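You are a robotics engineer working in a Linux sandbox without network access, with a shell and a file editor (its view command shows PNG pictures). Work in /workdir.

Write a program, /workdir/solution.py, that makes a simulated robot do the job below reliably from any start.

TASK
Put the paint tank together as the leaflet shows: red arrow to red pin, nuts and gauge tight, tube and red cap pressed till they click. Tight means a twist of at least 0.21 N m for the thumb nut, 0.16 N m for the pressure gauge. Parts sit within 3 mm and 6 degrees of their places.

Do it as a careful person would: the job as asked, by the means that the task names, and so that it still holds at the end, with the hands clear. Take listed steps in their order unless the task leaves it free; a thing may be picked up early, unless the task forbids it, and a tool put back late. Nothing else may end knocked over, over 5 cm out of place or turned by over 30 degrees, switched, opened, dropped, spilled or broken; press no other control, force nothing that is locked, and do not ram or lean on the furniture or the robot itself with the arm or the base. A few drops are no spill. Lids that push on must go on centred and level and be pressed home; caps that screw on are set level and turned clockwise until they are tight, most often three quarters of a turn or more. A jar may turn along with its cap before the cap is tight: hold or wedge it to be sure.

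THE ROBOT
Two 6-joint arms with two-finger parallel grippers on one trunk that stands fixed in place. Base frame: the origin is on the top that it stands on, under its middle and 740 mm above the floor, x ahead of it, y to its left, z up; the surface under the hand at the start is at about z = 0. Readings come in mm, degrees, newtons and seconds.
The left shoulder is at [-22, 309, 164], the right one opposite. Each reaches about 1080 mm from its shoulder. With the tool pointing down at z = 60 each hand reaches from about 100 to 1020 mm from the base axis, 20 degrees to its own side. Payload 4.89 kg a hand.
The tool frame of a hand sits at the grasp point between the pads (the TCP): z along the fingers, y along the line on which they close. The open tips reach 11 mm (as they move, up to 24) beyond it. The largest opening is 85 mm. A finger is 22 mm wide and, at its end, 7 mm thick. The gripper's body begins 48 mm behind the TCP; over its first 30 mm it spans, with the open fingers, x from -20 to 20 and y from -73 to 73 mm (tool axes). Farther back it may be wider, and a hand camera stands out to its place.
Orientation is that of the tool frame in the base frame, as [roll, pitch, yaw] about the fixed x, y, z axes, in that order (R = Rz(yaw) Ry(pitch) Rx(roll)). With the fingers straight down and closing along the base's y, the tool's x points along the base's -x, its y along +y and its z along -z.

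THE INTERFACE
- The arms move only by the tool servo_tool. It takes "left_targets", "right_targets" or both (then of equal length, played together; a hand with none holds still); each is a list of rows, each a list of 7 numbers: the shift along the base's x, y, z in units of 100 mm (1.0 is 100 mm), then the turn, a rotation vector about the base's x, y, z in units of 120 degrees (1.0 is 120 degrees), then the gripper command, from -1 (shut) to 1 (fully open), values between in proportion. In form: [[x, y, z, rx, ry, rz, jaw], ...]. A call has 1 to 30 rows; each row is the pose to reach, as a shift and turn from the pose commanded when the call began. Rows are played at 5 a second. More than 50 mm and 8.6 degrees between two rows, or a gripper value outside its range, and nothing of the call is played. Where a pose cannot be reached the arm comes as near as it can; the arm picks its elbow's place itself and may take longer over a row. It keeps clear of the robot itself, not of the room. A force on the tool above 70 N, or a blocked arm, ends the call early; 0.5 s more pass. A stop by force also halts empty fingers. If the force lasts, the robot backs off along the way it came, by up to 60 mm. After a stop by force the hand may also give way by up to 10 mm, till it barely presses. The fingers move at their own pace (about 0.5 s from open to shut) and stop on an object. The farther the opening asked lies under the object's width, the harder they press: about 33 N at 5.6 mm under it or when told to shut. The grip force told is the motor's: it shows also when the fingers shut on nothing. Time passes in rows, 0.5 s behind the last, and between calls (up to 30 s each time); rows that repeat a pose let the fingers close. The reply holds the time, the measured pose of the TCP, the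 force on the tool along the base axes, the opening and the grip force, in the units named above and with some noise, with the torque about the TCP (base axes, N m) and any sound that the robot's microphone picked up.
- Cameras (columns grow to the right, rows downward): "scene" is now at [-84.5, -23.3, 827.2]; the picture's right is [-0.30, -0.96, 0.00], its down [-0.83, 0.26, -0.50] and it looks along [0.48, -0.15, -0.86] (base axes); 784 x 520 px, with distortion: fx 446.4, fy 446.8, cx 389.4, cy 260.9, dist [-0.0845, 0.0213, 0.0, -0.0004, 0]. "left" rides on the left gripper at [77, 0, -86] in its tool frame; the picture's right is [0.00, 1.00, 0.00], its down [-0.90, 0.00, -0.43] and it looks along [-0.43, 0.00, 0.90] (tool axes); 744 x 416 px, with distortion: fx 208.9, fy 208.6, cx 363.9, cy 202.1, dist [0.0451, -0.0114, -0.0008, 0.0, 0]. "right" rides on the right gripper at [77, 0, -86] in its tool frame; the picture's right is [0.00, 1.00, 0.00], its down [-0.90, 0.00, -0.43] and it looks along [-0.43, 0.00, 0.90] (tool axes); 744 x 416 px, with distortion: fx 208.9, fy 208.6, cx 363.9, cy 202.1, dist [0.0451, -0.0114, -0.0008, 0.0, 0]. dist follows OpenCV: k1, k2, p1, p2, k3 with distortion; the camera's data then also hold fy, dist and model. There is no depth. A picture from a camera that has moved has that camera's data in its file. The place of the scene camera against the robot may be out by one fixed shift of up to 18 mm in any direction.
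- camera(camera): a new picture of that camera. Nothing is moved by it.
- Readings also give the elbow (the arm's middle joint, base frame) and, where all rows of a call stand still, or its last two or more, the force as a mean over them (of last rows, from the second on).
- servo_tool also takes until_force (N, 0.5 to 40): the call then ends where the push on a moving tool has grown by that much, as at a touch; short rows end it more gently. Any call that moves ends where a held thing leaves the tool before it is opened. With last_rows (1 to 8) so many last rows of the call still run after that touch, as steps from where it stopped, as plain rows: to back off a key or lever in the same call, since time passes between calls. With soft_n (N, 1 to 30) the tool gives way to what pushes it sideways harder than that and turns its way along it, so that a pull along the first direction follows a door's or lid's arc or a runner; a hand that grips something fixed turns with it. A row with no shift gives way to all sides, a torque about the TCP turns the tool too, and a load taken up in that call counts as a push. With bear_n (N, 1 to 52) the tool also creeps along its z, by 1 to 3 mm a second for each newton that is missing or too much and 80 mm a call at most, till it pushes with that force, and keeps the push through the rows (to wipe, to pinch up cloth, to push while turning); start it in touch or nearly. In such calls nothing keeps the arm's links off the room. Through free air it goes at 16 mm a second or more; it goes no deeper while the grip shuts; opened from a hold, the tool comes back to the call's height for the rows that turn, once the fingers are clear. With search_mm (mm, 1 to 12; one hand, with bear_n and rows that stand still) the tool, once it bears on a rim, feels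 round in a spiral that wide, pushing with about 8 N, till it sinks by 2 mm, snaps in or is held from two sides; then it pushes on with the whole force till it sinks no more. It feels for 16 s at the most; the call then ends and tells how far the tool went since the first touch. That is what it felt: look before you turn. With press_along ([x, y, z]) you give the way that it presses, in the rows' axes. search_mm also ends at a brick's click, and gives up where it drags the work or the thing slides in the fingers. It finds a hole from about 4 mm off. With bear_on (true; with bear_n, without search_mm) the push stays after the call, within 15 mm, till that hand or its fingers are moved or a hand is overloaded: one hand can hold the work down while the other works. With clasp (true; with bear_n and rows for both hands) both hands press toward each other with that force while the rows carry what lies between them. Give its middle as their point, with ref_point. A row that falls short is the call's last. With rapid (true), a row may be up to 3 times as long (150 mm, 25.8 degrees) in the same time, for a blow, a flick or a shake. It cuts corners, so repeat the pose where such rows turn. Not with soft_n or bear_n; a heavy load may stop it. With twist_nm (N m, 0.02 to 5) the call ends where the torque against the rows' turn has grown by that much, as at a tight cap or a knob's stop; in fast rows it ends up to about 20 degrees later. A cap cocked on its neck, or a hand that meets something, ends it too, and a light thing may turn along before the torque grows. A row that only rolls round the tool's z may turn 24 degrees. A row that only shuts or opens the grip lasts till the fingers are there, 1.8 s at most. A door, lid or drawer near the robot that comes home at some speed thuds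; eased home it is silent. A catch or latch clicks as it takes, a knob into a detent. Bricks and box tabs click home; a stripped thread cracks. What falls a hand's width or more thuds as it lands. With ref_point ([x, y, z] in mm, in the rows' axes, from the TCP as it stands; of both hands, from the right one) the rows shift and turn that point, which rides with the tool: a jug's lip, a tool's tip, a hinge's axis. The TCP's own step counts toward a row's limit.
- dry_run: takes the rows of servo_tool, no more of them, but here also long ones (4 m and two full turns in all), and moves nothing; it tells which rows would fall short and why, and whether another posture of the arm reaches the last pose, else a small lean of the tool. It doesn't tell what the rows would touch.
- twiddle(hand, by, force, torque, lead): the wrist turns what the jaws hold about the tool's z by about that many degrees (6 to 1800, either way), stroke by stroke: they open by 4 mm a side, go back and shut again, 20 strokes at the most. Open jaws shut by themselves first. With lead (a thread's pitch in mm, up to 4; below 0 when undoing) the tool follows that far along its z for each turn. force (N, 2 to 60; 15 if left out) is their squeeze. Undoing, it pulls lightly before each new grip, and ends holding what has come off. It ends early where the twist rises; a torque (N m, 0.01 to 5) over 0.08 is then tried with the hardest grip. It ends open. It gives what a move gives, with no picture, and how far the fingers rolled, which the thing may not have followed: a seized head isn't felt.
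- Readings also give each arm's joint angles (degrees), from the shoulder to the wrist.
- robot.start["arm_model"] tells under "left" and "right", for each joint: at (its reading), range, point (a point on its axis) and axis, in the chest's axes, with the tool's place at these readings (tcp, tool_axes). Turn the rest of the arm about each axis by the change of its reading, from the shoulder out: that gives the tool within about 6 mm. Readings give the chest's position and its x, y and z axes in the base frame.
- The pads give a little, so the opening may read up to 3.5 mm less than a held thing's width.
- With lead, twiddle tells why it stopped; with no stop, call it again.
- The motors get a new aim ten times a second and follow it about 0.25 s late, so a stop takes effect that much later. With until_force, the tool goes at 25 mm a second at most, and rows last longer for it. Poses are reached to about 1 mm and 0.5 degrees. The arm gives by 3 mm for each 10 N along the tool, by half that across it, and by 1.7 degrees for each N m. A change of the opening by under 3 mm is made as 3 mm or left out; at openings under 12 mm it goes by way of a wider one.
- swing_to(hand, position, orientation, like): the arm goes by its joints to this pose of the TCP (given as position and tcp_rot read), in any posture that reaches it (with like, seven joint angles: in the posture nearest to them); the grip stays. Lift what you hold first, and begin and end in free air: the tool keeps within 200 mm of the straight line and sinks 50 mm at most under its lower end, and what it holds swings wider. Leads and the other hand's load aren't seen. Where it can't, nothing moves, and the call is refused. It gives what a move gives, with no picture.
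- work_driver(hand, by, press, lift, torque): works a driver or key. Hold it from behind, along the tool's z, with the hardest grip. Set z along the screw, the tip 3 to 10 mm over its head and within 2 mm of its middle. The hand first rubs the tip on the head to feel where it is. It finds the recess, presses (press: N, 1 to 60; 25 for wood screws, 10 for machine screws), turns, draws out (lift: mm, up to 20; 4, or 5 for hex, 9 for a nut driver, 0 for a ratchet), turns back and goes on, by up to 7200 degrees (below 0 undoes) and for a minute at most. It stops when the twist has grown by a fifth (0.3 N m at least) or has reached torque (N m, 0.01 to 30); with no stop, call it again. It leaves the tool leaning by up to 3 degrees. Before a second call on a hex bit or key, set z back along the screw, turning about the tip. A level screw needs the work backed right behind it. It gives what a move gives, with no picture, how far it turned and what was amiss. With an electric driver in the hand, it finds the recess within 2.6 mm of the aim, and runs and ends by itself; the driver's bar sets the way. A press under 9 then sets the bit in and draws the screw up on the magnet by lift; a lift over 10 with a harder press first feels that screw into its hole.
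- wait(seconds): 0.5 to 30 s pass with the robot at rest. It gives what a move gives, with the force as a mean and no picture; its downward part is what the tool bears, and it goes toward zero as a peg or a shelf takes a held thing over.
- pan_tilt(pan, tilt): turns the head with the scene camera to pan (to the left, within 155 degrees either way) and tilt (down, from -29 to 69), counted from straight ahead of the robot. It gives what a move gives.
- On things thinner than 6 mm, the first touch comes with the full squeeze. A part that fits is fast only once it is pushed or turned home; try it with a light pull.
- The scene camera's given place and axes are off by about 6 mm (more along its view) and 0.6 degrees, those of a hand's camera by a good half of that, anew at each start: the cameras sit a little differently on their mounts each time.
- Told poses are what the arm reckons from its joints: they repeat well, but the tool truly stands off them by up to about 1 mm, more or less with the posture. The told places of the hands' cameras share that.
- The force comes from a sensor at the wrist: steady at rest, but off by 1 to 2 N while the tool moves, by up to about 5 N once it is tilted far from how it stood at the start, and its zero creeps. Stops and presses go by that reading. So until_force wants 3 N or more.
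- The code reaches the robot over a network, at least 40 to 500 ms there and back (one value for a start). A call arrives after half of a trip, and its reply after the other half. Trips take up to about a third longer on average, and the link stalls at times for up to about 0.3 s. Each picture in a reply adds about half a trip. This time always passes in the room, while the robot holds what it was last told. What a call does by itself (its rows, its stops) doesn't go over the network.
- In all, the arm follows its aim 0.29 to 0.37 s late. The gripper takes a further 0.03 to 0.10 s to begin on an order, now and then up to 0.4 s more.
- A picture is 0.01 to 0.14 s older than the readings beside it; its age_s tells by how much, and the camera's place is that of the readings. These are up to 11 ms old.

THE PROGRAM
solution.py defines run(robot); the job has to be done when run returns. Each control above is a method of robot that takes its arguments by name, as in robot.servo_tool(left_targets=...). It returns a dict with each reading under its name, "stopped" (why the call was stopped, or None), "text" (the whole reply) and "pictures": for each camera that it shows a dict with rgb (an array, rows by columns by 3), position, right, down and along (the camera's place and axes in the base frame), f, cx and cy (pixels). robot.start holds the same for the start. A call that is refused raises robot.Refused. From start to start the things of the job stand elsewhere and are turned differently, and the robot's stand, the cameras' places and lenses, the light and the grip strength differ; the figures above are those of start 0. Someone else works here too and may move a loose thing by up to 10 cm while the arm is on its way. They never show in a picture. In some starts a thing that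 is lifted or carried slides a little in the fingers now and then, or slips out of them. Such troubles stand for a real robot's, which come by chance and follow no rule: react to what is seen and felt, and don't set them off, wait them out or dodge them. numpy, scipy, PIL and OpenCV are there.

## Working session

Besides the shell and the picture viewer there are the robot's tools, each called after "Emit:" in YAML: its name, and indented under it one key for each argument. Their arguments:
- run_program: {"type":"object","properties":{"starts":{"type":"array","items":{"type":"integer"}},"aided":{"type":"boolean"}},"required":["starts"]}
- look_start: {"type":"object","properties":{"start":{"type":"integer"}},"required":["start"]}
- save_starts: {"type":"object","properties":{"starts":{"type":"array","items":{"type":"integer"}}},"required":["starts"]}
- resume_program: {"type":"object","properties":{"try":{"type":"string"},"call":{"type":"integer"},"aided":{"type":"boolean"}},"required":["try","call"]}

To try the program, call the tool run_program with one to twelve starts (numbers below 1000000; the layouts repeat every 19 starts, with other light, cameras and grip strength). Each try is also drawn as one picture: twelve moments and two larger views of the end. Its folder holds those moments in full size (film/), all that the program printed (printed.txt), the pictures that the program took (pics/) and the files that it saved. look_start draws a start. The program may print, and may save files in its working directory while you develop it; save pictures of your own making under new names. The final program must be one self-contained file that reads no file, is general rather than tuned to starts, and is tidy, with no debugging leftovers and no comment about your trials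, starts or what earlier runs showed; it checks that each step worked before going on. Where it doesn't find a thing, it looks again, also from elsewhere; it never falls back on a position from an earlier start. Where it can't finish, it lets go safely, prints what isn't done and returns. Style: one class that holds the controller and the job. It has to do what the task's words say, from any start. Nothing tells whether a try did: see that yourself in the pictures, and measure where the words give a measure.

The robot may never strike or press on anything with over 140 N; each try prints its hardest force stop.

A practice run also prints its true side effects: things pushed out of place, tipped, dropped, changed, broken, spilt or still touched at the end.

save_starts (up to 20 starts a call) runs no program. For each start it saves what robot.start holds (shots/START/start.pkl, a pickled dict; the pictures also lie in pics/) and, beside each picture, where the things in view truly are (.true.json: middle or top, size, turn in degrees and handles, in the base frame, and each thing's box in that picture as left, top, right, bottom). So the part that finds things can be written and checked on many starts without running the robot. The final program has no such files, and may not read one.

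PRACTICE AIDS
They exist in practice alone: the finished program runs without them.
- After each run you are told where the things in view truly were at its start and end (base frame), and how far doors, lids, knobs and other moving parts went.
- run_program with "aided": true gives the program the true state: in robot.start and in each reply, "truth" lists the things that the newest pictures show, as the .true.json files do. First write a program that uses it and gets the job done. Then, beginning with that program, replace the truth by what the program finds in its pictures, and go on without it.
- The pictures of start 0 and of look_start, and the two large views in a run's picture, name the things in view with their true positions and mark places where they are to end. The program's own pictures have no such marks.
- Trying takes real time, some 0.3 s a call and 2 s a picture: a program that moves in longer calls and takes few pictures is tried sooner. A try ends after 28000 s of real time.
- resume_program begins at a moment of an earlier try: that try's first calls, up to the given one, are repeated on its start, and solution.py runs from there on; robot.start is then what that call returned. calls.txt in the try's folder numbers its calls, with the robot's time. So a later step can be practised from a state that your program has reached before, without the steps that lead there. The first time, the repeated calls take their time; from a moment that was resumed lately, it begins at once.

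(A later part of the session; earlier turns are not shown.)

```bash
cd /workdir && cat src/4_survey.py
```

```text
    # ------------------------------------------------------------------ finding the things

    def find_wall(self, views):
        """The y of the side wall, where the grey top meets the warmer wall on the tank's right."""
        x, y = np.meshgrid(np.arange(150, 700, 12.0), self.tank.place[1] - np.arange(150, 700, 3.0))
        points = np.dstack([x, y, 0 * x])
        score = sum(self.contrast(view, "warm", points, np.array([0, 7.0, 0])).mean(1)
                    for view in views)
        return y[np.argmax(score), 0] if score.max() > 0.35 else None

    def find_leaflet(self, views):
        """The leaflet on its sloping stand behind the tank, by the edges of the white sheet."""
        half, share = LEAFLET_WIDTH / 2, np.linspace(0.03, 0.9, 10)[:, None]
        flank = share * (LEAFLET_DEPTH, 0, LEAFLET_HEIGHT)
        points = np.vstack([np.linspace((0, -half + 8, 3), (0, half - 8, 3), 24),
                            flank + (0, half, 3), flank + (0, -half, 3)])
        gaps = np.repeat([(-1.0, 0, 0), (0, 1, 0), (0, -1, 0)], (24, 10, 10), 0)
        best = np.array([self.tank.place[0] + 230, self.tank.place[1], 0.0])
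        for spans, steps in (((130, 200, 6), (8, 10, 3)), ((10, 12, 3), (2, 2, 1))):
            poses = best + np.stack(np.meshgrid(*(np.arange(-a, a + 1, b) for a, b
                                                  in zip(spans, steps))), -1).reshape(-1, 3)
            axes = np.swapaxes(spin("z", poses[:, 2:]), 1, 2)
            moved = (poses * (1, 1, 0))[:, None] + points @ axes
            score = sum(self.contrast(view, "light", moved, gaps @ axes * max(steps[0], 4)).mean(1)
                        for view in views)
            best = poses[np.argmax(score)]
        return Thing("leaflet", best * (1, 1, 0), best[2]) if score.max() > 0.5 else None

    def search(self, kind, views, middle, span, behind=(), fallen=False):
        """The places where views agree that a thing of a kind stands or lies, the surest first."""
        rings, least = FALLEN[kind][1:3] if fallen else (RINGS[kind], LEAST_SCORE[kind])
        sightings = [(place, score) for view in views
                     for place, score in self.scan(view, rings, middle, span, behind)
                     if score > least and self.on_table(place)]
        places = []
        while sightings:
            votes = [sum(s for q, s in sightings if apart(p, q) < 10) for p, _ in sightings]
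            best = sightings[np.argmax(votes)][0]
            places.append(np.mean([q for q, _ in sightings if apart(best, q) < 10], 0))
            sightings = [(q, s) for q, s in sightings if apart(best, q) >= 10]
        return places

    def on_table(self, place):
        """Whether a place lies on the free part of the top."""
        return (min(apart(place, base) for base in (*self.base.values(), (0, 0))) > 80
                and (self.wall is None or place[1] > self.wall)
                and (self.leaflet is None or self.leaflet_gap(place * (1, 1, 0)) > 0))

    def find_mark(self, views, place, out, z):
        """The angle round a place at which a red mark shows, or None."""
        angles = np.arange(0, 360, 1.0)
        redness = np.zeros(len(angles))
        for view in views:
            pixels = self.project(view, place + polar(out, angles[:, None], z))
            red = (self.sample(view.red, pixels) - self.sample(view.warm, pixels)).mean(1)
            red = np.convolve(np.r_[red[-1], red, red[0]], np.ones(3) / 3, "valid")
            redness += np.maximum(red - np.median(red), 0) * self.sample(view.free, pixels).min(1)
        if redness.max() < 0.25:
            return None
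        near = (np.abs(wrap(angles - angles[np.argmax(redness)])) < 16) & (redness > redness.max() / 2)
        return bearing(polar(redness[near], angles[near]).sum(0))

    def measure(self, item, views, guesses, slack):
        """A thing's pose near the guess that the views bear out best, or None if there is none."""
        behind = [other for other in self.things + [self.held] if other not in (item, None)
                  and (item.kind, other.kind) != ("liner", "tank") and item is not self.held]
        best, most = None, 0.4 if item.tipped else 0.55
        for guess in guesses:
            pose, support = self.fit(views, item.rings, guess, slack, behind)
            if support > most and apart(pose, guess) < max(8, 2.5 * slack[0]):
                best, most = pose, support + 0.02
        return best

    def locate(self, item, views, span):
        """Finds a standing thing again within a span of where it was; true if it shows."""
        mark = MARKS.get(item.kind)
        others = [other for other in self.things if other.kind == item.kind and other is not item]
        guesses = [item.pose]
        for place in () if item.tipped else self.search(item.kind, views, item.place, span)[:4]:
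            yaw = self.find_mark(views, place, *mark) if mark else item.yaw
            if yaw is not None and all(apart(place, other.place) > 15 for other in others):
                guesses.insert(-1, (*place, yaw, *item.tilt))
        leans = item.kind in WIDE and item.tilt.any()
        slack = PLAY[item.kind] if leans else (3, 3, 0, 2 * bool(mark), 0, 0)
        pose = self.measure(item, views, guesses, slack)
        if pose is not None:
            item.pose = pose
            self.place_block()
        return pose is not None

    def place_block(self):
        """Puts the block that holds the gauge and the tube where those two are."""
        gauge, tube = ([item for item in self.loose(kind) if not item.tipped] for kind in REST)
        if gauge and tube and abs(apart(gauge[0].place, tube[0].place) - BLOCK_PITCH) < 10:
            self.block.yaw = bearing(tube[0].place - gauge[0].place)
        if tube:
            self.block.place = tube[0].place * (1, 1, 0) - polar(BLOCK_PITCH / 2, self.block.yaw)

    def loose(self, kind):
        return [item for item in self.things if item.kind == kind and item.spot is None]

    def fitted(self, kind):
        return [item for item in self.things if item.kind == kind and item.spot is not None]

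    def lacks(self, kind):
        """Whether the leaflet shows more parts of a kind than have been found."""
        needed = {step.spot for step in STEPS if step.kind == kind}
        return len(self.loose(kind) + self.fitted(kind)) < len(needed)

    def on_tank(self, spot, z):
        return self.tank.place + polar(spot[0], self.tank.yaw + spot[1], z)

    def follow_tank(self, views, span=20):
        """Finds the tank again, by its cover once that is on; true if it shows."""
        guide = (self.fitted("cover") or [self.tank])[0]
        if not self.locate(guide, views, span):
            return False
        self.tank.place, self.tank.yaw = guide.place * (1, 1, 0), guide.yaw
        for item in self.things:
            if item.spot is not None:
                item.place, item.yaw = self.on_tank(item.spot, item.place[2]), guide.yaw
        return True

    def look_from(self, point, yaw):
        """A picture from the clear pose that is nearest to the one wished for."""
        steps = (0, -40, 40, -90, 90)
        options = np.array([(x, y, z, turn) for x in steps for y in steps for z in (0, 60)
                            for turn in (0, -15, 15, -30, 30)])
        points = point + options[:, :3]
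        axes = np.array([tool_axes(yaw + turn) for turn in options[:, 3]])
        room = self.clearance(self.solve(points, axes))
        best = np.argmax(np.minimum(room, 20) - 0.1 * np.linalg.norm(options, axis=1))
        if room[best] < 5:
            raise Setback("the arm has no room for a look")
        self.travel(points[best], axes[best])
        return self.look()

    def looks(self, place, stops):
        """Pictures from stops that are given as x, y, z from a place and yaw."""
        self.set_fingers(OPEN)
        views = []
        for *offset, yaw in stops:
            try:
                views.append(self.look_from(place + offset, yaw))
            except Setback as trouble:
                print(f"a view is left out: {trouble}")
        return views

    def tour(self, stray=0.0):
        """Pictures of the whole top, from above the tank and from both of its sides.

        The poses are scattered by a share of their usual spacing, to see behind things.
        """
        side = -150 if self.wall is None else self.wall - self.tank.place[1] + 220
        stops = np.array([(45, 0, 260, 0), (100, 150, 340, 0), (0, 25, 400, 90), (-60, 230, 340, 180),
                          (-45, 0, 260, 180), (0, side, 340, 180), (0, -25, 400, -90),
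                          (130, side, 340, 0)])
        return self.looks(self.tank.place,
                          stops + stray * self.chance.uniform(-1, 1, stops.shape) * (90, 70, 0, 45))

    def park(self):
        """Takes the hand up and out of the way."""
        inward = 0 if self.hand == "left" else 130
        self.travel(self.base[self.hand] * (1, 1, 0) + (330, inward, 450), tool_axes(0))

    def calibrate(self, views):
        """Finds how the hand's camera sits on its mount, from views of the tank at several yaws."""
        self.mount[self.hand] = np.zeros(6)
        marks = [(view, self.project(view, place + FLANGE_Z * UP)) for view in views
                 for place in self.search("tank", [view], self.tank.place, 40)[:1]]
        if len(marks) < 3:
            raise Setback("the hand's camera doesn't see the tank")

        def misses(values):
            self.mount[self.hand] = values[2:]
            return np.concatenate([self.project(view, np.r_[values[:2], FLANGE_Z]) - pixel
                                   for view, pixel in marks] + [values[2:5] / 4, values[5:] / 0.5])

        rough = least_squares(misses, np.r_[self.tank.place[:2], np.zeros(6)], loss="soft_l1").x
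        self.mount[self.hand], self.tank.place = rough[2:], np.r_[rough[:2], 0]
        pin = self.find_mark(views, self.tank.place, *MARKS["tank"])
        if pin is None:
            raise Setback("the red pin is not to be seen")
        pose, support = self.fit(views, DETAILS["tank"], (*self.tank.place, pin, 0, 0),
                                 (5, 5, 0, 3, 0, 0), mount=self.hand)
        if support < 0.5:
            raise Setback("the views of the tank disagree")
        self.tank.place, self.tank.yaw = pose[:3], pose[3]

    def seated(self, item, views):
        """The pose of a part in its seat, or None if the views don't show it there."""
        seat = SEATS[item.kind]
        guesses = [(*self.on_tank(item.spot, z), self.tank.yaw, 0, 0) for z in {seat.rest, seat.home}]
        if item.kind == "gasket":
            guesses += [(*place, 0, 0, 0) for z in (COLLAR_Z, PIN_Z)
                        for place in self.search("gasket", views, self.on_tank(item.spot, z), 40)[:1]]
        return self.measure(item, views, guesses, PLAY.get(item.kind, (0.3, 0.3, 4, 0, 0, 0)))

    def take_stock(self, views):
        """Finds all parts that are still to be fitted; the one in turn may be in its seat."""
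        kind, spot, _ = self.steps[0]
        self.things = [self.tank] + [item for item in self.things if item.spot is not None
                                     and (item.kind, item.spot) != (kind, spot)]
        item = Thing(kind, self.on_tank(spot, SEATS[kind].rest), self.tank.yaw, spot=spot)
        if self.seated(item, views) is not None:
            self.things.append(item)
        for kind in ("liner", "cover", "gasket", "tube", "gauge", "nut", "cap"):
            middle = np.array([*self.tank.place[:2], REST.get(kind, 0.0)])
            for place in self.search(kind, views, middle, 420, self.things) if self.lacks(kind) else ():
                item = Thing(kind, place)
                if self.lacks(kind) and self.locate(item, views, 12):
                    self.things.append(item)
        self.place_block()
        self.things.append(self.block)

    def lie_of(self, kind, views, ground):
        """How well views bear out a fallen part over a point of a surface, and how it then lies."""
        def sight(view):
            free = self.unshaded(view, self.things, ground[2])
            shown = self.sample(free, self.project(view, ground + polar(12, np.arange(0, 360, 45), 12)))
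            return shown.mean() / np.linalg.norm(view.origin - ground)

        views, fits = sorted(views, key=sight)[-3:], []
        for angle in FALLEN[kind].tilts:
            headings = 1 if angle in (0, 180) else 36 if kind == "tube" else 8
            for tilt in polar(angle, np.arange(headings) * 360 / headings)[:, :2]:
                guess, play = lying(kind, ground, tilt), 4 * (headings > 1)
                if kind == "cover":
                    guess[3] = self.find_mark(views, guess[:3], *MARKS[kind]) or 0
                pose, support = self.fit(views, FALLEN[kind].rings, guess,
                                         (6, 6, play / 2, 2 * (kind == "cover"), play, play), self.things, in_sight=1.3)
                support *= np.abs(Thing(kind, pose[:3], tilt=pose[4:]).ground - ground).max() < 15
                fits.append((support + 0.05 * (play == 0) + 0.02 * (angle == 0), pose))
        return max(fits, key=lambda fit: fit[0])

    def seek_fallen(self, kind, views):
        """Looks for a part that may lie any way up, on the table or on the cover."""
        surfaces = [(0, 420)] + [(COVER_Z + PLATE, 70)] * len(self.fitted("cover"))
        fits = [self.lie_of(kind, views, ground) for z, span in surfaces for fallen in (False, True)
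                for ground in self.search(kind, views, self.tank.place + z * UP, span, self.things,
                                          fallen)[:1 + 3 * fallen]]
        support, pose = max(fits, key=lambda fit: fit[0], default=(0, None))
        if support < 0.35:
            return
        item = Thing(kind, pose[:3], tilt=pose[4:])
        ground = item.ground * (1, 1, 0) + UP * (COVER_Z + PLATE) * (item.ground[2] > COLLAR_Z)
        close = self.looks(ground, [(0, 0, 110 + 90 * (kind in WIDE), yaw) for yaw in (0, 110, -110)])
        support, item.pose = self.lie_of(kind, close or views, ground)
        if support > 0.45:
            item.rings = FALLEN[kind].rings if item.tipped else item.rings
            self.things.append(item)

    def overview(self):
        """Finds the tank, the wall and the leaflet roughly, turning the head if need be."""
        views = [self.view(*named) for named in self.robot.start["pictures"].items()]
        for pan in (None, -35, 0, -60, 30):
            if pan is not None:
                self.call("pan_tilt", pan=pan, tilt=55)
                views.append(self.look("scene"))
            for place in self.search("tank", views, np.array([400.0, -100, 0]), 550)[:1]:
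                self.tank = Thing("tank", place)
                self.things = [self.tank]
                self.wall, self.leaflet = self.find_wall(views), self.find_leaflet(views)
            if self.wall is not None and self.leaflet is not None:
                return
        if self.tank is None:
            raise Setback("the tank is not to be seen")

    def survey(self, stray):
        """Finds the tank and the room round it, sets up the hand's camera, and takes stock."""
        self.overview()
        self.hand = "left"
        self.park()
        self.hand = "right"
        views = self.tour(stray)
        self.calibrate(views)
        self.wall = self.find_wall(views) or self.wall
        self.leaflet = self.find_leaflet(views) or self.leaflet
        self.take_stock(views)
```

```bash
cd /workdir && cat src/5_handle.py
```

```text
    # ------------------------------------------------------------------ handling a part

    @staticmethod
    def holds(item):
        """The ways to hold a part, each with what it costs.

        A hold is the tool's pose in the part's frame, and whether the tool comes along its own axis.
        """
        kind, grip = item.kind, GRIPS[item.kind]
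        up = spin("x", -item.tipped) @ UP
        height = (item.place - item.ground)[2] + grip.height * up[2] if item.tipped else grip.height
        yaws = (90, -90) if grip.out or kind == "cover" or item.tipped else (90,)
        leans = [*range(-grip.lean, grip.lean + 1, 5), *(-120, -90, 90, 120) * bool(item.tipped)]
        ways = [(yaw, lean) for lean in leans for yaw in yaws]
        for yaw, lean in [(-90, 130)] if item.tipped > 150 else ways:
            axes = spin("y", 3 * (kind == "liner")) @ tool_axes(yaw, lean)
            corner = np.abs(up @ axes) @ (11, 0, tip_reach(grip.width) - grip.depth)
            point = (grip.out, 0, grip.height) + up * max(corner + 2 - height, 0) - grip.depth * axes[:, 2]
            cost = 0.06 * abs(lean) + 0.05 * max(lean, 0) + 3 * (kind == "tube" and lean < -15)
            if up @ axes[:, 2] < -0.3:
                yield cost, (point, axes, False)
                if abs(lean) > 15 and (kind not in REST or item.tipped):
                    yield cost + 0.2, (point, axes, True)

    def approach(self, item, hold, pose, stops, opening):
        """The merit of the best way to hold a part that has a pose, and the part's yaw for it.

        The stops are distances along the way there.
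        """
        yaw = bearing(pose[4:]) if on_side(pose) else pose[3]
        free = item.kind != "cover" and not on_side(pose)
        for changes in (np.arange(0, 360, 4.0), np.arange(-3.0, 4.0)) if free else [np.zeros(1)]:
            turns = stance([*pose[:3], yaw, *pose[4:]]) @ spin("z", changes[:, None])
            points, axes = pose[:3] + turns @ hold[0], turns @ hold[1]
            way = -axes[:, :, 2] if hold[2] else UP
            postures = np.vstack([self.solve(points + stop * way, axes) for stop in stops])
            room = self.clearance(postures, opening, item).reshape(len(stops), -1).min(0)
            roll = postures[:len(changes), 5]
            merit = np.interp(room, (-999, 0, 6, 25), (-2500, 0, 6.3, 7.25))
            merit -= 0.003 * np.nan_to_num(np.abs(roll) + 0.3 * np.abs(roll - self.posture()[5]))
            for shunned in self.shunned:
                merit -= 2.5 * (np.linalg.norm(turn_between(shunned, axes), axis=1) < 25)
            yaw += changes[np.argmax(merit)]
        return merit.max(), yaw

    def seat_approach(self, item, hold, spot):
        """The same for a part's seat, which lies at a radius and an angle on the tank."""
        seat = SEATS[item.kind]
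        low = {"liner": 40, "gasket": 128}.get(item.kind, max(seat.rest + 8, seat.lowest))
        pose = np.r_[self.on_tank(spot, low), self.tank.yaw, LEVEL]
        return self.approach(item, (*hold[:2], False), pose, (0, seat.rim + SEAT_HOVER - low),
                             GRIPS[item.kind].opening)

    def choose_hold(self, item, spot):
        """The hold that suits both where a part lies and where it goes: merit, hold and yaw."""
        best = -np.inf, None, None
        for cost, hold in sorted(self.holds(item), key=lambda option: option[0]):
            if best[0] > 7 - cost:
                break
            merit, yaw = self.approach(item, hold, item.pose, (0, HOVER / 2, HOVER),
                                       GRIPS[item.kind].opening)
            if merit - cost > best[0]:
                at_seat = self.seat_approach(item, hold, spot)[0]
                # A part that has tipped over may as well be set down and taken anew.
                merit = min(merit, max(at_seat, 0) if item.tipped else at_seat)
            if merit - cost > best[0]:
                best = merit - cost, hold, yaw
        return best

    def pick(self, item, spot):
        """Takes up a part, after a last look at it from close by."""
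        self.set_fingers(GRIPS[item.kind].opening)
        for _ in range(3):
            planned = item.place
            merit, hold, yaw = self.choose_hold(item, spot)
            if merit < NO_ROOM:
                raise Setback(f"the hand has no room at the {item.kind}")
            point, axes = tool_pose(hold, item.place, yaw, item.tilt)
            way = -axes[:, 2] if hold[2] else UP
            self.travel(point + HOVER * way, axes)
            self.way_out = way
            if not self.locate(item, [self.look()], 40):
                raise Setback(f"the {item.kind} is not where it was")
            if apart(item.place, planned) < 4:
                break
        if item.kind != "cover":
            item.yaw = bearing(item.tilt) if on_side(item.pose) else yaw
        self.reach(item, *tool_pose(hold, item.place, item.yaw, item.tilt))
        self.set_fingers(0)
        if not self.grips(item):
            raise Setback(f"the fingers missed the {item.kind}")
        self.things.remove(item)
        self.held, self.source, tipped = item, item.ground, item.tipped
        if item.kind in WIDE and self.source[2] < 20:
            self.clearing = self.source
        self.note_hold(item.pose)
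        self.regard(self.look(), [item.pose], PLAY.get(item.kind, (3, 3, 0, 0, 0, 0)))
        self.rise()
        if item.kind in WIDE:
            self.check_slide(self.look())
        if tipped and self.seat_approach(item, self.hold, spot)[0] < 0:
            self.put_back()
            raise Setback(f"the {item.kind} has to be taken anew")

    def reach(self, item, point, axes):
        """Goes from the hover to a pose at a part, gently."""
        self.move(point + (HOVER - 10) * self.way_out, axes, step=8)
        arrived = any(self.move(point, axes, step=5, until_force=8) for _ in range(2))
        if not arrived or np.linalg.norm(self.pose()[0] - point) > 2.5:
            raise Setback(f"the hand doesn't get to the {item.kind}")

    def note_hold(self, pose):
        """Notes where the tool is on the held part, which has a pose."""
        point, axes = self.pose()
        offset = point - pose[:3]
        if not GRIPS[self.held.kind].out:
            offset -= axes[:, 1] * ((offset - GRIPS[self.held.kind].height * stance(pose)[:, 2]) @ axes[:, 1])
        self.hold = offset @ stance(pose), stance(pose).T @ axes

    def held_pose(self):
        """The pose of the held part, by the tool's pose and the hold."""
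        point, axes = self.pose()
        own = axes @ self.hold[1].T
        tilt = tilt_of(own[:, 2])
        yaw = bearing(stance([0, 0, 0, 0, *tilt]).T @ own[:, 0])
        self.held.pose = np.r_[point - own @ self.hold[0], yaw, tilt]
        return self.held.pose

    def regard(self, view, guesses, slack):
        """Measures how the part sits in the fingers."""
        pose = self.measure(self.held, [view], guesses, slack)
        if pose is not None:
            self.note_hold(pose)
        self.held_pose()

    def check_slide(self, view):
        """Measures how far the part has slid down in the fingers, if it is large enough to tell."""
        pose = self.held_pose()
        if self.held.kind not in SMALL:
            self.regard(view, [pose - (0, 0, slide, 0, 0, 0) for slide in (0, 4, 8, 12)],
                        PLAY.get(self.held.kind, (0, 0, 3, 0, 0, 0)))

    def check_tip(self, view):
        """Measures how the tube hangs, by where its tip shows against the bare cover."""
        tip = self.held_pose()[:3]
        sight = tip - view.origin
        if np.hypot(*sight[:2]) < 45:
            return
        bare = self.on_tank((45, 180), COVER_Z + PLATE)
        self.travel(self.pose()[0] + bare + sight * 65 / sight[2] - tip, self.heading)
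        view = self.look()
        self.check_slide(view)
        pose = self.held_pose()
        head = pose[:3] + GRIPS["tube"].height * stance(pose)[:, 2]
        steps = np.arange(-15, 15, 0.3)
        tips = pose[:3] + np.stack(np.meshgrid(steps, steps, [0.0]), -1).reshape(-1, 1, 3)

        def step_up(angles, shares):
            outward = polar(1, bearing(-sight) + np.array(angles))
            middles = tips + np.array(shares)[:, None] * (head - tips)
            outer, inner = (self.sample(view.light, self.project(view, middles + r * outward))
                            for r in (ROD_RADIUS + 1.3, ROD_RADIUS - 1.3))
            return (outer - inner).mean(1)

        end = step_up((-30, 0, 30), (0, 0, 0))
        flanks = [step_up([side] * 3, (0.05, 0.15, 0.3)) for side in (-90, 90)]
        score = np.min([end, *flanks], 0).clip(0) * np.sum([end, *flanks], 0)
        tip = tips[np.argmax(score), 0]
        if score.max() > 0.06:
            self.note_hold(np.r_[tip, pose[3], tilt_of(head - tip)])

    def sight_tank(self, axes):
        """Finds the tank from where the held part doesn't hide it; best with the tool as given."""
        sides = [(40, 190, 150), (40, -190, 150), (40, 210, 230), (40, -210, 230)]
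        ahead = [] if self.held.kind in WIDE else [(46, 0, 182), (46, 0, 240), (90, 0, 300)]
        poses = [(self.tank.place + COVER_Z * UP - turn @ axes @ offset, turn @ axes)
                 for turn in spin("z", np.c_[[0, 30, -30, 60, -60, 90, -90]]) for offset in ahead + sides]
        points, frames = map(np.array, zip(*poses))
        for i in np.flatnonzero(self.clearance(self.solve(points, frames)) > 5)[:5]:
            self.travel(points[i], frames[i])
            view = self.look()
            self.check_slide(view)
            if self.follow_tank([view], 130):
                return view
        raise Setback("the tank is not to be seen")

    def bring(self, spot):
        """Carries the held part over its seat, measured afresh; gives the part's yaw there."""
        item = self.held
        for _ in range(3):
            planned = self.on_tank(spot, 0)
            merit, yaw = self.seat_approach(item, self.hold, spot)
            if merit < NO_ROOM:
                raise Setback(f"the hand has no room at the {item.kind}'s seat")
            view = self.sight_tank(tool_pose(self.hold, planned, yaw)[1])
            if apart(planned, self.on_tank(spot, 0)) < 6:
                break
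        yaw = self.tank.yaw if item.kind == "cover" else yaw
        if item.kind == "tube":
            self.check_tip(view)
        self.travel(*tool_pose(self.hold, self.on_tank(spot, SEATS[item.kind].rim + SEAT_HOVER), yaw))
        return yaw

    def insert(self, spot, yaw):
        """Lowers the held part into its seat, and tries close by where it meets the rim."""
        kind, seat = self.held.kind, SEATS[self.held.kind]
        aim = self.on_tank(spot, 0) - polar(LINER_SWING * (kind == "liner"), yaw)
        first = self.chance.uniform(0, 60)
        for nudge in [np.zeros(3), *polar(1.1, first + np.arange(0, 360, 60)),
                      *polar(2.2, first + np.arange(30, 360, 60))]:
            if kind not in SMALL:
                self.check_slide(self.look())
            self.move(*tool_pose(self.hold, aim + nudge + UP * (seat.rim + 4), yaw), step=5, until_force=4)
            point, axes = tool_pose(self.hold, aim + nudge + UP * seat.lowest, yaw)
            point[2] = max(point[2], COLLAR_Z + 2 + np.abs(axes[2]) @ (11, 7, tip_reach(0)))
            self.move(point, axes, step=2, until_force=4)
            if self.feel_in(seat) if kind in SMALL else self.held_pose()[2] < seat.entered:
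                return
            self.shift(UP * max(seat.rim + 6 - self.held_pose()[2], 6), step=12)
        raise Setback(f"the {kind} doesn't go into its seat")

    def feel_in(self, seat):
        """Feels a small part into its seat; true if that then holds it from both sides."""
        still = np.zeros((5, 3))
        self.play(still, still, bear_n=6, press_along=[0, 0, -1])
        if self.held_pose()[2] > seat.entered:
            self.play(still, still, bear_n=6, press_along=[0, 0, -1], search_mm=3.5)
        if self.snapped:
            return True
        across, pushes = self.pose()[1][:, 1], []
        for step in (1.5 * UP, 1.8 * across, -3.6 * across, 1.8 * across):
            self.shift(step)
            pushes.append(self.reading("ft_force") @ across)
        self.probe_log = pushes
        return pushes[2] - pushes[1] > 5

    def release(self):
        """Lets go of the held part and lifts the hand off it."""
        item, self.held = self.held, None
        self.things.append(item)
        self.set_fingers(GRIPS[item.kind].opening)
        self.rise()

    def put_back(self):
        """Sets the held part down where it was taken from, or else where a wide part has been."""
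        item = self.held
        if not item:
            return
        upright = [(6 * (self.source[2] > 20), self.source, LEVEL), (3, self.clearing, LEVEL)]
        sideways = [(15, self.clearing, polar(90, heading)[:2]) for heading in range(0, 360, 20)]
        best, yaw = -np.inf, item.yaw
        for cost, ground, tilt in upright * (item.kind != "tube") + sideways * (item.kind not in WIDE):
            item.pose = lying(item.kind, ground, tilt, yaw)
            merit, turn = self.approach(item, (*self.hold[:2], False), item.pose, (0, HOVER), self.width())
            if item.tipped and merit - cost > best:
                merit = min(merit, self.choose_hold(item, self.steps[0].spot)[0])
            if merit - cost > best:
                best, (point, axes) = merit - cost, tool_pose(self.hold, item.place, turn, tilt)
        self.travel(point + HOVER * UP, axes)
        self.move(point, axes, step=3, until_force=4)
        self.held_pose()
        self.release()
```

```bash
cd /workdir && cat src/6_job.py src/9_run.py; cat tail_dev.py; cat devlog.py; cat lg.sh
```

```text
    # ------------------------------------------------------------------ the steps

    def inspect(self, item, reach, opening):
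        """Looks at a fitted part from straight above and gives its pose.

        The hand is left over it so that it can come down to a reach above the part's foot.
        """
        hold = (UP * reach, tool_axes(90), False)
        for _ in range(3):
            yaw = self.approach(item, hold, item.pose, (0, HOVER), opening)[1]
            self.travel(*tool_pose(hold, item.place + HOVER * UP, yaw))
            view = self.look()
            self.follow_tank([view])
            pose = self.seated(item, [view])
            if pose is not None:
                return pose
            self.shunned.append(self.heading)
        raise Setback(f"the {item.kind} is not to be seen in its seat")

    def settle(self, item):
        """Makes sure that a wide part lies level in the middle of its seat."""
        spot = item.spot
        for attempt in range(4):
            self.set_fingers(OPEN)
            pose = self.inspect(item, 200 - item.place[2], OPEN)
            top = pose[:3] + item.bulk[0][-1] * stance(pose)[:, 2]
            off, high = apart(top, self.tank.place), pose[2] - SEATS[item.kind].home
            if item.kind == "liner":
                if off < 1.4 + 0.3 * attempt and high < 5:
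                    return
                self.centre_liner(top)
            elif off < 2.5 and high < 2 and np.hypot(*pose[4:]) < 1.6:
                return
            else:
                item.pose, item.spot = pose, None
                self.install(item.kind, spot)
        raise Setback(f"the {item.kind} doesn't lie well in its seat")

    def centre_liner(self, middle):
        """Pushes the liner to the tank's middle with the shut fingertips, low on its inside."""
        toward = bearing(self.tank.place - middle)
        self.set_fingers(0)
        options = [(toward + turn, tool_axes(toward + turn + half, lean))
                   for turn in (0, 15, -15, 30, -30) for half, lean in ((180, -20), (0, 20))]
        for toward, axes in options:
            corner = tip_reach(0) * axes[:, 2] + spin("z", toward) @ spin("y", -20) @ (11, 0, 0)
            point = self.tank.place + polar(LINER_WALL, toward, 78) - corner
            before = point - polar(10, toward)
            ends = np.array([point, before + 70 * UP])
            if self.clearance(self.solve(ends, np.array([axes] * 2)), 0, self.fitted("liner")[0])[1] > 5:
                break
        self.travel(before + 70 * UP, axes)
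        if self.move(before, axes, step=5, until_force=4):
            self.move(point, axes, step=1, until_force=4)
            self.move(before, axes, step=5)
        self.rise()

    def screw(self, item, rounds):
        """Turns a part down its thread in rounds of 900 degrees; true once it is tight."""
        grip, seat, (lead, torque) = GRIPS[item.kind], SEATS[item.kind], THREADS[item.kind]
        reach, tight = grip.height + grip.depth + 2, False
        self.set_fingers(grip.opening)
        place = self.inspect(item, reach, grip.opening)[:3]
        place[2] = np.clip(place[2], seat.home, seat.rest)
        self.reach(item, place + UP * reach, self.pose()[1])
        for _ in range(rounds):
            self.call("twiddle", hand=self.hand, by=900, force=20, torque=torque, lead=lead)
            tight = "rose to the torque" in self.reply["text"]
            if tight or self.pose()[0][2] < seat.home + reach - 3:
                break
        self.set_fingers(grip.opening)
        self.rise()
        return tight

    def run_down(self, item):
        """Turns a nut down until it is about a turn short of the cover."""
        self.screw(item, 2)
        item.place[2] = SEATS[item.kind].home + 1.5

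    def tighten(self, item):
        """Turns a part tight, and makes sure that it is tight at the bottom of its thread."""
        grip, seat = GRIPS[item.kind], SEATS[item.kind]
        if not self.screw(item, 4):
            raise Setback(f"the {item.kind} is not tight")
        if self.inspect(item, grip.height + grip.depth, grip.opening)[2] > (seat.home + seat.rest) / 2:
            raise Setback(f"the {item.kind} has jammed on its way down")
        item.place[2] = seat.home

    def press(self, item):
        """Presses a part with the shut fingertips until it clicks."""
        reach = item.bulk[-1][-1] + tip_reach(0)
        place = self.inspect(item, reach, 0)[:3]
        if self.snapped:
            return
        self.set_fingers(0)
        self.move(place + UP * (reach + 8), self.pose()[1], step=5, until_force=4)
        self.shift(-16 * UP, step=2, until_force=4)
        for _ in range(14):
            if self.snapped or self.reading("ft_force")[2] > 55:
                break
            self.shift(-2 * UP)
        self.rise()
        if not self.snapped:
            raise Setback(f"the {item.kind} doesn't click")
        item.place[2] = SEATS[item.kind].home

    def install(self, kind, spot):
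        """Fetches a part and sets it into its seat."""
        if not self.held:
            if not self.loose(kind):
                raise Setback(f"no {kind} is to be seen")
            self.pick(max(self.loose(kind), key=lambda item: self.choose_hold(item, spot)[0]), spot)
        item, self.snapped = self.held, False
        item.rings = DETAILS[kind]
        self.insert(spot, self.bring(spot))
        self.release()
        item.spot, item.pose = spot, np.r_[self.on_tank(spot, SEATS[kind].rest), self.tank.yaw, LEVEL]
        return item

    def do_step(self, kind, spot, finish):
        """One step of the leaflet, from wherever an earlier attempt has left it."""
        there = [item for item in self.fitted(kind) if item.spot == spot]
        getattr(self, finish)(there[0] if there else self.install(kind, spot))

    def get_clear(self):
        """Takes the hand back from where a setback has left it."""
        if not self.held:
            self.set_fingers(min(self.width() + 12, OPEN))
        self.rise()

    def recover(self, attempt):
        """Gets the hand clear and looks at everything anew; a part from the block stays in it a while."""
        self.get_clear()
        if self.held and (self.held.kind not in REST or attempt % 3 == 0):
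            self.put_back()
        if self.held:
            return
        kind, views = self.steps[0].kind, self.tour(stray=attempt > 1)
        known = [item.place for item in self.loose(kind) if not item.tipped]
        self.follow_tank(views, 130)
        self.take_stock(views)
        for item in self.loose(kind) if kind in ("nut", "cap") else ():
            if all(apart(item.place, place) > 5 for place in known):
                self.things.remove(item)
        if self.lacks(kind):
            self.seek_fallen(kind, views)

    def attempt_step(self, attempt):
        """An attempt at the step in turn, from a fresh look if it isn't the first."""
        if self.block not in self.things:
            self.survey(stray=min(attempt / 2, 1))
        elif attempt:
            self.recover(attempt)
        self.do_step(*self.steps[0])

    def work(self):
        """Takes the leaflet's steps in their order, then clears the hand away."""
        attempt = 0
        while self.steps and attempt < ATTEMPTS:
            try:
                self.attempt_step(attempt)
                self.steps.pop(0)
                attempt, self.shunned = 0, []
            except Setback as trouble:
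                print(f"setback: {trouble}")
                self.shunned.append(self.heading)
                attempt += 1
        if self.steps:
            print("not done:", ", ".join(f"{step.kind} ({step.finish})" for step in self.steps))
        for action in (self.rise, self.put_back, self.park) if self.tank else ():
            try:
                action()
            except Setback as trouble:
                print(f"setback: {trouble}")

def run(robot):
    PaintTankJob(robot).work()

def run(robot):
    import sys; sys.path.insert(0,'/workdir'); import devlog
    J=PaintTankJob(robot)
    devlog.instrument(J,robot)
    J.work()
wrap=lambda d:(d+180)%360-180
import pickle, os, time, traceback, copy, cv2, numpy as np
def instrument(job, robot, trace=('pick','bring','insert','release','inspect','run_down','tighten','put_back','press','recover','sight_tank','take_stock','regard','locate','check_tip','centre_liner','feel_in','seek_fallen','lie_of')):
    """saves every view with its readings, for offline work, and prints a trace"""
    np.set_printoptions(precision=1,suppress=True,linewidth=220)
    os.makedirs('views',exist_ok=True); n=[0]; old=job.view; calls=[0]
    log=open('log.txt','w')
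    def say(*a): print(*a,file=log,flush=True)
    job.say=say
    def state(): return copy.deepcopy({k:([tuple(x) for x in v] if k=='steps' else v if k not in('things','tank','block','leaflet','held') else None) for k,v in vars(job).items() if not callable(v) and k not in('robot','reply')})
    def th(t): return t and {k:v for k,v in vars(t).items() if k!="rings"}
    def view(camera,picture):
        v=old(camera,picture)
        r={k:x for k,x in job.reply.items() if k not in('pictures','arm_model')}
        p={k:x for k,x in picture.items() if k!='rgb'}; p['png']=cv2.imencode('.png',picture['rgb'])[1]
        who=[f.name for f in traceback.extract_stack() if f.filename.endswith('solution.py')]
        pickle.dump(dict(camera=camera,picture=p,reply=r,state=state(),who=who,things=[th(t) for t in job.things],held=th(job.held),leaflet=th(job.leaflet),truth=last.get('truth'),call=calls[0]),open('views/%03d.pkl'%n[0],'wb')); v.n=n[0]
        t=last.get('truth'); t=t.get('things',[]) if isinstance(t,dict) else t or []
        k=job.held.kind if job.held else job.steps[0][0] if job.steps else 'tank'
        say('      view',n[0],'call',calls[0],who[-3:-1],[(x['name'][-5:],x['centre'][:2],x['foot_top_z'][0],x['yaw'],x['tilt']) for x in t if 'paint tank' in x['name'] or (k in x['name'] and (k!='nut' or np.hypot(*(np.array(x['centre'][:2])-r['right_position'][:2]))<60))])
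        n[0]+=1
        return v
    last={}
    class Wrap:
        def __getattr__(s,a):
            f=getattr(robot,a)
            if a in('start','Refused'): return f
            def g(**k):
                r=f(**k); calls[0]+=1
                if a=='camera': last['truth']=r.get('truth'); return r
                extra=[l[:150] for l in r['text'].split('\n') if l and not l.startswith(('left_','right_','left joints','right joints','chest','head','time_s','hardest press','stops so far'))]
                if extra: say('      call',calls[0],a,r['time_s'],r['right_position'],'F',r['right_ft_force'],'w',r['right_grip_width'],[e.replace('the force on the tool changed by as much as was asked','TOUCH').split('; the commanded')[0] for e in extra])
                return r
            return g
    job.robot=Wrap(); job.view=view
    def hook(name):
        f=getattr(job,name)
        def g(*a,**k):
            tag=[getattr(x,'kind',x) for x in a if type(x) in (tuple,str,float,int) or hasattr(x,'kind')]
            h0=job.held and job.held_pose()
            if name not in('regard','locate','release','sight_tank','bring','feel_in','lie_of'): say('%s %s call %d t %.0f'%(name,tag,calls[0],job.reply['time_s']))
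            try: r=f(*a,**k)
            except Exception as e: say('   !!',name,repr(e)); raise
            if name=='regard': say('   regard',h0[:3],'->',wrap(job.held_pose()-h0))
            if name=='locate' and len(a[1])==1: say('   locate',a[0].kind,r,a[0].place,round(a[0].yaw,1))
            if name=='inspect': say('   inspect',r,'off',None if r is None else np.array(r[:2])-job.on_tank(a[0].spot,0)[:2])
            if name=='pick': say('   hold lean %.0f'%np.degrees(np.arcsin(-job.hold[1][2,0])),'w',job.width(),job.posture())
            if name=='insert': say('   foot',job.held_pose(),job.reading('ft_force'))
            if name=='feel_in': say('   felt',r,np.array(getattr(job,'probe_log',0)),'z %.1f'%job.held_pose()[2])
            if name=='lie_of': say('   lie',a[0],len(a[1]),a[2],'%.2f'%r[0],r[1][:3],'tilt %.0f'%np.hypot(*r[1][4:]))
            if name=='check_tip': say('   tip',getattr(job,'tip_log',None))
            if name=='take_stock': say('  ',[(t.kind,*t.place[:2].round().astype(int).tolist()) for t in job.things])
            return r
        setattr(job,name,g)
    for name in trace:
        if hasattr(job,name): hook(name)
    pickle.dump({k:x for k,x in robot.start.items() if k!='pictures'},open('views/start.pkl','wb'))
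#!/bin/bash
# lg.sh run [from] [to]: compact log
grep -v "'tour'" runs/$1/log.txt | grep -v -E "\['(hardest press|stops so far)[^']*'\]" | sed -E "s/'(hardest press|stops so far)[^']*', //; s/np.float64//g; s/\.0([],)])/\1/g; s/stopped in row [0-9]* \(right hand\): //; s/servo_tool //; s/'install', //; s/, \(' tank'/ (T/; s/  */ /g; s/'//g" | grep -v -e "^release" -e "pick\] " | sed -n "${2:-1},${3:-999}p" | cut -c1-${4:-150}
```

```bash
cd /workdir && ls runs | tail -8; ls runs/032*; d=$(ls -d runs/032* | head -5); echo $d; nproc
```

```text
030_start44
030_start47
031_start44
031_start47
032_start48
032_start50
032_start52
032_start55
runs/032_start48:
calls.txt
film
film.png
log.txt
pics
printed.txt
solution.py
views

runs/032_start50:
calls.txt
film
film.png
log.txt
pics
printed.txt
solution.py
views

runs/032_start52:
calls.txt
film
film.png
log.txt
pics
printed.txt
solution.py
views

runs/032_start55:
calls.txt
film
film.png
log.txt
pics
printed.txt
solution.py
views
runs/032_start48 runs/032_start50 runs/032_start52 runs/032_start55
2
```

```bash
cd /workdir && grep -n -B9 -A1 "doesn't get to" runs/032_start55/log.txt | grep -v "'tour'" | cut -c1-260 | sed -E "s/np.float64//g"
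```

```text
180-      view 69 call 287 ['looks', 'look_from'] [('b nut', [364.0, 17.0], 0.0, -52.0, 0), ('b nut', [392.0, 15.0], 0.0, 101.0, 0), (' tank', [328.0, -145.0], 0.0, -90.0, 0)]
181-      view 70 call 290 ['looks', 'look_from'] [('b nut', [364.0, 17.0], 0.0, -52.0, 0), ('b nut', [392.0, 15.0], 0.0, 101.0, 0), (' tank', [328.0, -145.0], 0.0, -90.0, 0)]
182-      view 71 call 294 ['looks', 'look_from'] [('b nut', [364.0, 17.0], 0.0, -52.0, 0), ('b nut', [392.0, 15.0], 0.0, 101.0, 0), (' tank', [328.0, -145.0], 0.0, -90.0, 0)]
183-   lie nut 3 [364.5  17.4   0. ] 0.71 [364.4  17.3   0. ] tilt 0
184-pick ['nut', (79.0, 225.0)] call 294 t 652
185-      view 72 call 298 ['install', 'pick'] [('b nut', [364.0, 17.0], 0.0, -52.0, 0), ('b nut', [392.0, 15.0], 0.0, 101.0, 0), (' tank', [328.0, -145.0], 0.0, -90.0, 0)]
186-   locate nut True [365.1  17.8   0. ] 0.0
187-      call 300 servo_tool 666.3 [364.9, 18.0, 37.4] F [-0.6, 0.0, 3.2] w 44.8 ['stopped in row 8 (right hand): TOUCH']
188-      call 301 servo_tool 667.7 [365.6, 18.4, 37.5] F [-0.6, 0.1, 2.6] w 44.8 ['stopped in row 2 (right hand): TOUCH']
189:   !! pick Setback("the hand doesn't get to the nut")
190-recover [3] call 301 t 668
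--
209-      view 81 call 333 ['looks', 'look_from'] [('b nut', [434.0, 79.0], -4.0, -161.0, 90), (' tank', [328.0, -145.0], 0.0, -90.0, 0)]
210-      view 82 call 336 ['looks', 'look_from'] [('b nut', [434.0, 79.0], -4.0, -161.0, 90), (' tank', [328.0, -145.0], 0.0, -90.0, 0)]
211-      view 83 call 340 ['looks', 'look_from'] [('b nut', [434.0, 79.0], -4.0, -161.0, 90), (' tank', [328.0, -145.0], 0.0, -90.0, 0)]
212-   lie nut 3 [434.2  77.1   0. ] 0.74 [431.   86.3  12.6] tilt 90
213-pick ['nut', (79.0, 225.0)] call 340 t 770
214-      view 84 call 344 ['install', 'pick'] [('b nut', [364.0, 17.0], 0.0, -52.0, 0), ('b nut', [392.0, 16.0], 0.0, 101.0, 0), (' tank', [328.0, -145.0], 0.0, -90.0, 0)]
215-   locate nut True [364.9  17.9   0. ] 0.0
216-      call 346 servo_tool 784.1 [365.2, 17.7, 37.8] F [-0.7, 0.0, 2.4] w 44.5 ['stopped in row 8 (right hand): TOUCH']
217-      call 347 servo_tool 785.6 [364.8, 17.7, 37.7] F [0.4, 0.4, 1.7] w 44.8 ['stopped in row 3 (right hand): TOUCH']
218:   !! pick Setback("the hand doesn't get to the nut")
219-recover [4] call 347 t 786
--
477-      view 178 call 798 ['looks', 'look_from'] [('r cap', [460.0, -392.0], -4.0, -77.0, 90), (' tank', [327.0, -145.0], 0.0, -90.0, 0)]
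478-      view 179 call 801 ['looks', 'look_from'] [('r cap', [460.0, -392.0], -4.0, -77.0, 90), (' tank', [327.0, -145.0], 0.0, -90.0, 0)]
479-      view 180 call 805 ['looks', 'look_from'] [('r cap', [460.0, -392.0], -4.0, -77.0, 90), (' tank', [327.0, -145.0], 0.0, -90.0, 0)]
480-   lie cap 3 [ 461.5 -391.     0. ] 0.81 [ 450.1 -393.9   14. ] tilt 91
481-pick ['cap', (47.1, -90)] call 805 t 1856
482-      view 181 call 809 ['install', 'pick'] [('r cap', [460.0, -392.0], -4.0, -77.0, 90), (' tank', [327.0, -145.0], 0.0, -90.0, 0)]
483-   locate cap True [ 450.1 -394.6   14. ] 0.0
484-      call 811 servo_tool 1868.0 [467.9, -390.9, 57.1] F [1.0, 0.5, 1.7] w 43.9 ['stopped in row 5 (right hand): TOUCH']
485-      call 812 servo_tool 1869.3 [467.8, -390.9, 57.1] F [0.3, 0.6, 1.1] w 44.5 ['stopped in row 3 (right hand): TOUCH']
486:   !! pick Setback("the hand doesn't get to the cap")
487-recover [2] call 812 t 1869
```

```bash
cd /workdir && grep -l "doesn't get to" runs/0*/printed.txt | while read f; do echo $f $(grep -c "doesn't get to" $f); done; cat tail_fall.py
```

```text
runs/022_start32/printed.txt 1
runs/024_start30/printed.txt 1
runs/027_start49/printed.txt 2
runs/029_start41/printed.txt 1
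runs/032_start48/printed.txt 9
runs/032_start55/printed.txt 3

def run(robot):
    import sys; sys.path.insert(0,'/workdir'); import devlog
    J=PaintTankJob(robot)
    J.run_down=lambda item: J.inspect(item, GRIPS[item.kind].height+GRIPS[item.kind].depth, GRIPS[item.kind].opening)
    J.tighten=lambda item: item.kind=='gauge' and J.run_down(item)
    devlog.instrument(J,robot)
    rng=np.random.default_rng(int(1000*np.abs(robot.start['pictures']['scene']['position']).sum()))
    todo=dict(DROPS); bring=J.bring; done=set()
    def drop(spot):
        item=J.held; key=(item.kind,spot)
        if key in done or not todo.get(item.kind): return bring(spot)
        done.add(key); todo[item.kind]-=1
        for _ in range(200):
            a=rng.uniform(0,1); p=a*J.source+(1-a)*J.on_tank(spot,0)+rng.normal(0,30,3)*(1,1,0)
            p[2]=rng.uniform(150,260); lean=0 if item.kind in('tube',)+WIDE else rng.uniform(20,60) if item.kind=='gauge' else rng.uniform(70,LEAN)
            pose=np.r_[p,J.tank.yaw,polar(min(lean,24),rng.uniform(0,360))[:2]*max(lean/24,1)]
            if item.kind in WIDE and apart(p,J.tank.place)<150: continue
            m,yaw=J.approach(item,(*J.hold[:2],False),pose,(0,20),J.width())
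            if m>5: break
        J.travel(*tool_pose(J.hold,pose[:3],yaw,pose[4:]))
        J.say('DROP',item.kind,pose)
        J.held=None; J.set_fingers(J.width()+10)
        raise Setback('forced drop of '+item.kind)
    J.bring=drop
    J.work()
```

```bash
cd /workdir && for r in 029_start41 024_start30 022_start32; do echo == $r; grep -B6 -A0 "doesn't get to" runs/$r/log.txt | grep -v "'tour'" | cut -c1-260 | sed -E "s/np.float64//g"; done; cat runs/027_start49/printed.txt | head -30; ls runs/027_start49
```

```text
== 029_start41
   inspect [ 329.7 -144.1   11.6  179.5    0.1   -0.1] off [1.8 0.4]
pick ['gasket', (0, 0)] call 65 t 125
      view 18 call 69 ['install', 'pick'] [('asket', [275.0, -350.0], 0.0, 105.0, 0), (' tank', [328.0, -145.0], 0.0, -90.0, 0)]
   locate gasket True [ 275.3 -350.     0. ] 0.0
      call 71 servo_tool 133.7 [330.2, -383.8, 31.6] F [-0.9, 0.3, 2.2] w 30.4 ['stopped in row 8 (right hand): TOUCH']
      call 72 servo_tool 134.9 [330.3, -383.5, 31.6] F [0.4, -0.5, 0.2] w 30.4 ['stopped in row 2 (right hand): TOUCH']
   !! pick Setback("the hand doesn't get to the gasket")
== 024_start30
   [('tank', 330, -445), ('liner', 330, -445), ('gasket', 330, -445), ('cover', 330, -445), ('nut', 274, -501), ('tube', 568, -734), ('gauge', 506, -766), ('nut', 195, -339), ('nut', 303, -311), ('nut', 83, -255), ('cap', 332, -752), ('block', 537, -750)]
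pick ['nut', (79.0, 225.0)] call 245 t 580
      view 62 call 249 ['install', 'pick'] [('b nut', [302.0, -311.0], 0.0, -106.0, 0), (' tank', [310.0, -445.0], 0.0, -105.0, 0)]
   locate nut True [ 303.1 -311.3    0. ] 0.0
      call 251 servo_tool 599.5 [303.2, -309.0, 42.4] F [1.0, 0.0, 0.4] w 44.0 ['stopped in row 7 (right hand): TOUCH']
      call 252 servo_tool 600.6 [303.3, -309.3, 41.4] F [1.2, 0.3, 2.4] w 44.0 ['stopped in row 3 (right hand): TOUCH']
   !! pick Setback("the hand doesn't get to the nut")
== 022_start32
      call 257 servo_tool 478.7 [329.2, -346.8, 195.2] F [-0.2, 0.2, 1.2] w 0.0 ['stopped in row 6 (right hand): TOUCH']
      call 261 servo_tool 482.9 [328.9, -346.6, 193.9] F [-2.9, -0.5, 20.1] w 0.0 ['heard: snap']
pick ['cap', (47.1, -90)] call 262 t 485
      view 60 call 266 ['install', 'pick'] [('r cap', [111.0, -614.0], 0.0, -97.0, 0), (' tank', [329.0, -347.0], 0.0, -90.0, 0)]
   locate cap True [ 111.4 -614.1    0. ] 0.0
      call 268 servo_tool 498.3 [126.1, -608.6, 21.7] F [-1.5, 1.3, 0.2] w 44.0 ['stopped in row 8 (right hand): TOUCH']
   !! pick Setback("the hand doesn't get to the cap")
setback: the hand doesn't get to the liner
setback: the hand doesn't get to the nut
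calls.txt
film
film.png
pics
printed.txt
solution.py
```

```bash
cd /workdir && for r in 029_start41 024_start30; do echo == $r; grep -A5 "doesn't get to" runs/$r/log.txt | cut -c1-260 | sed -E "s/np.float64//g"; done; grep -A5 "doesn't get to the cap" runs/032_start55/log.txt | cut -c1-250; grep -A22 "doesn't get to the cap" runs/032_start55/log.txt | tail -10 | cut -c1-250
```

```text
== 029_start41
   !! pick Setback("the hand doesn't get to the gasket")
recover [0.0] call 72 t 135
      view 19 call 78 ['tour', 'look_from'] [('asket', [326.0, -334.0], 0.0, 105.0, 0), (' tank', [328.0, -145.0], 0.0, -90.0, 0)]
      view 20 call 81 ['tour', 'look_from'] [('asket', [326.0, -334.0], 0.0, 105.0, 0), (' tank', [328.0, -145.0], 0.0, -90.0, 0)]
      view 21 call 84 ['tour', 'look_from'] [('asket', [326.0, -334.0], 0.0, 105.0, 0), (' tank', [328.0, -145.0], 0.0, -90.0, 0)]
      view 22 call 87 ['tour', 'look_from'] [('asket', [326.0, -334.0], 0.0, 105.0, 0), (' tank', [328.0, -145.0], 0.0, -90.0, 0)]
== 024_start30
   !! pick Setback("the hand doesn't get to the nut")
recover [1.0] call 252 t 601
      view 63 call 258 ['tour', 'look_from'] [(' tank', [310.0, -445.0], 0.0, -105.0, 0)]
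      view 64 call 261 ['tour', 'look_from'] [(' tank', [310.0, -445.0], 0.0, -105.0, 0)]
      view 65 call 264 ['tour', 'look_from'] [(' tank', [310.0, -445.0], 0.0, -105.0, 0)]
      view 66 call 267 ['tour', 'look_from'] [(' tank', [310.0, -445.0], 0.0, -105.0, 0)]
   !! pick Setback("the hand doesn't get to the cap")
recover [2] call 812 t 1869
      view 182 call 818 ['looks', 'look_from'] [('r cap', [460.0, -392.0], -4.0, -77.0, 90), (' tank', [327.0, -145.0], 0.0, -90.0, 0)]
      view 183 call 821 ['looks', 'look_from'] [('r cap', [460.0, -392.0], -4.0, -77.0, 90), (' tank', [327.0, -145.0], 0.0, -90.0, 0)]
      view 184 call 824 ['looks', 'look_from'] [('r cap', [460.0, -392.0], -4.0, -77.0, 90), (' tank', [327.0, -145.0], 0.0, -90.0, 0)]
      view 185 call 827 ['looks', 'look_from'] [('r cap', [460.0, -392.0], -4.0, -77.0, 90), (' tank', [327.0, -145.0], 0.0, -90.0, 0)]
   lie cap 8 [ 461.1 -395.     0. ] 0.90 [ 470.  -389.2   13.9] tilt 96
   lie cap 8 [ 459.1 -389.     0. ] 0.89 [ 469.9 -389.    13.6] tilt 95
   lie cap 8 [ 714.5 -379.4    0. ] 0.17 [ 704.6 -377.5   13.1] tilt 83
      view 190 call 844 ['looks', 'look_from'] [('r cap', [460.0, -392.0], -4.0, -77.0, 90), (' tank', [327.0, -145.0], 0.0, -90.0, 0)]
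      view 191 call 847 ['looks', 'look_from'] [('r cap', [460.0, -392.0], -4.0, -77.0, 90), (' tank', [327.0, -145.0], 0.0, -90.0, 0)]
      view 192 call 851 ['looks', 'look_from'] [('r cap', [460.0, -392.0], -4.0, -77.0, 90), (' tank', [327.0, -145.0], 0.0, -90.0, 0)]
   lie cap 3 [ 458.5 -392.3    0. ] 0.82 [ 450.  -393.8   13.3] tilt 89
pick ['cap', (47.1, -90)] call 851 t 1954
      view 193 call 855 ['install', 'pick'] [('r cap', [460.0, -392.0], -4.0, -77.0, 90), (' tank', [327.0, -145.0], 0.0, -90.0, 0)]
   locate cap True [ 449.9 -394.4   13.3] 0.0
```

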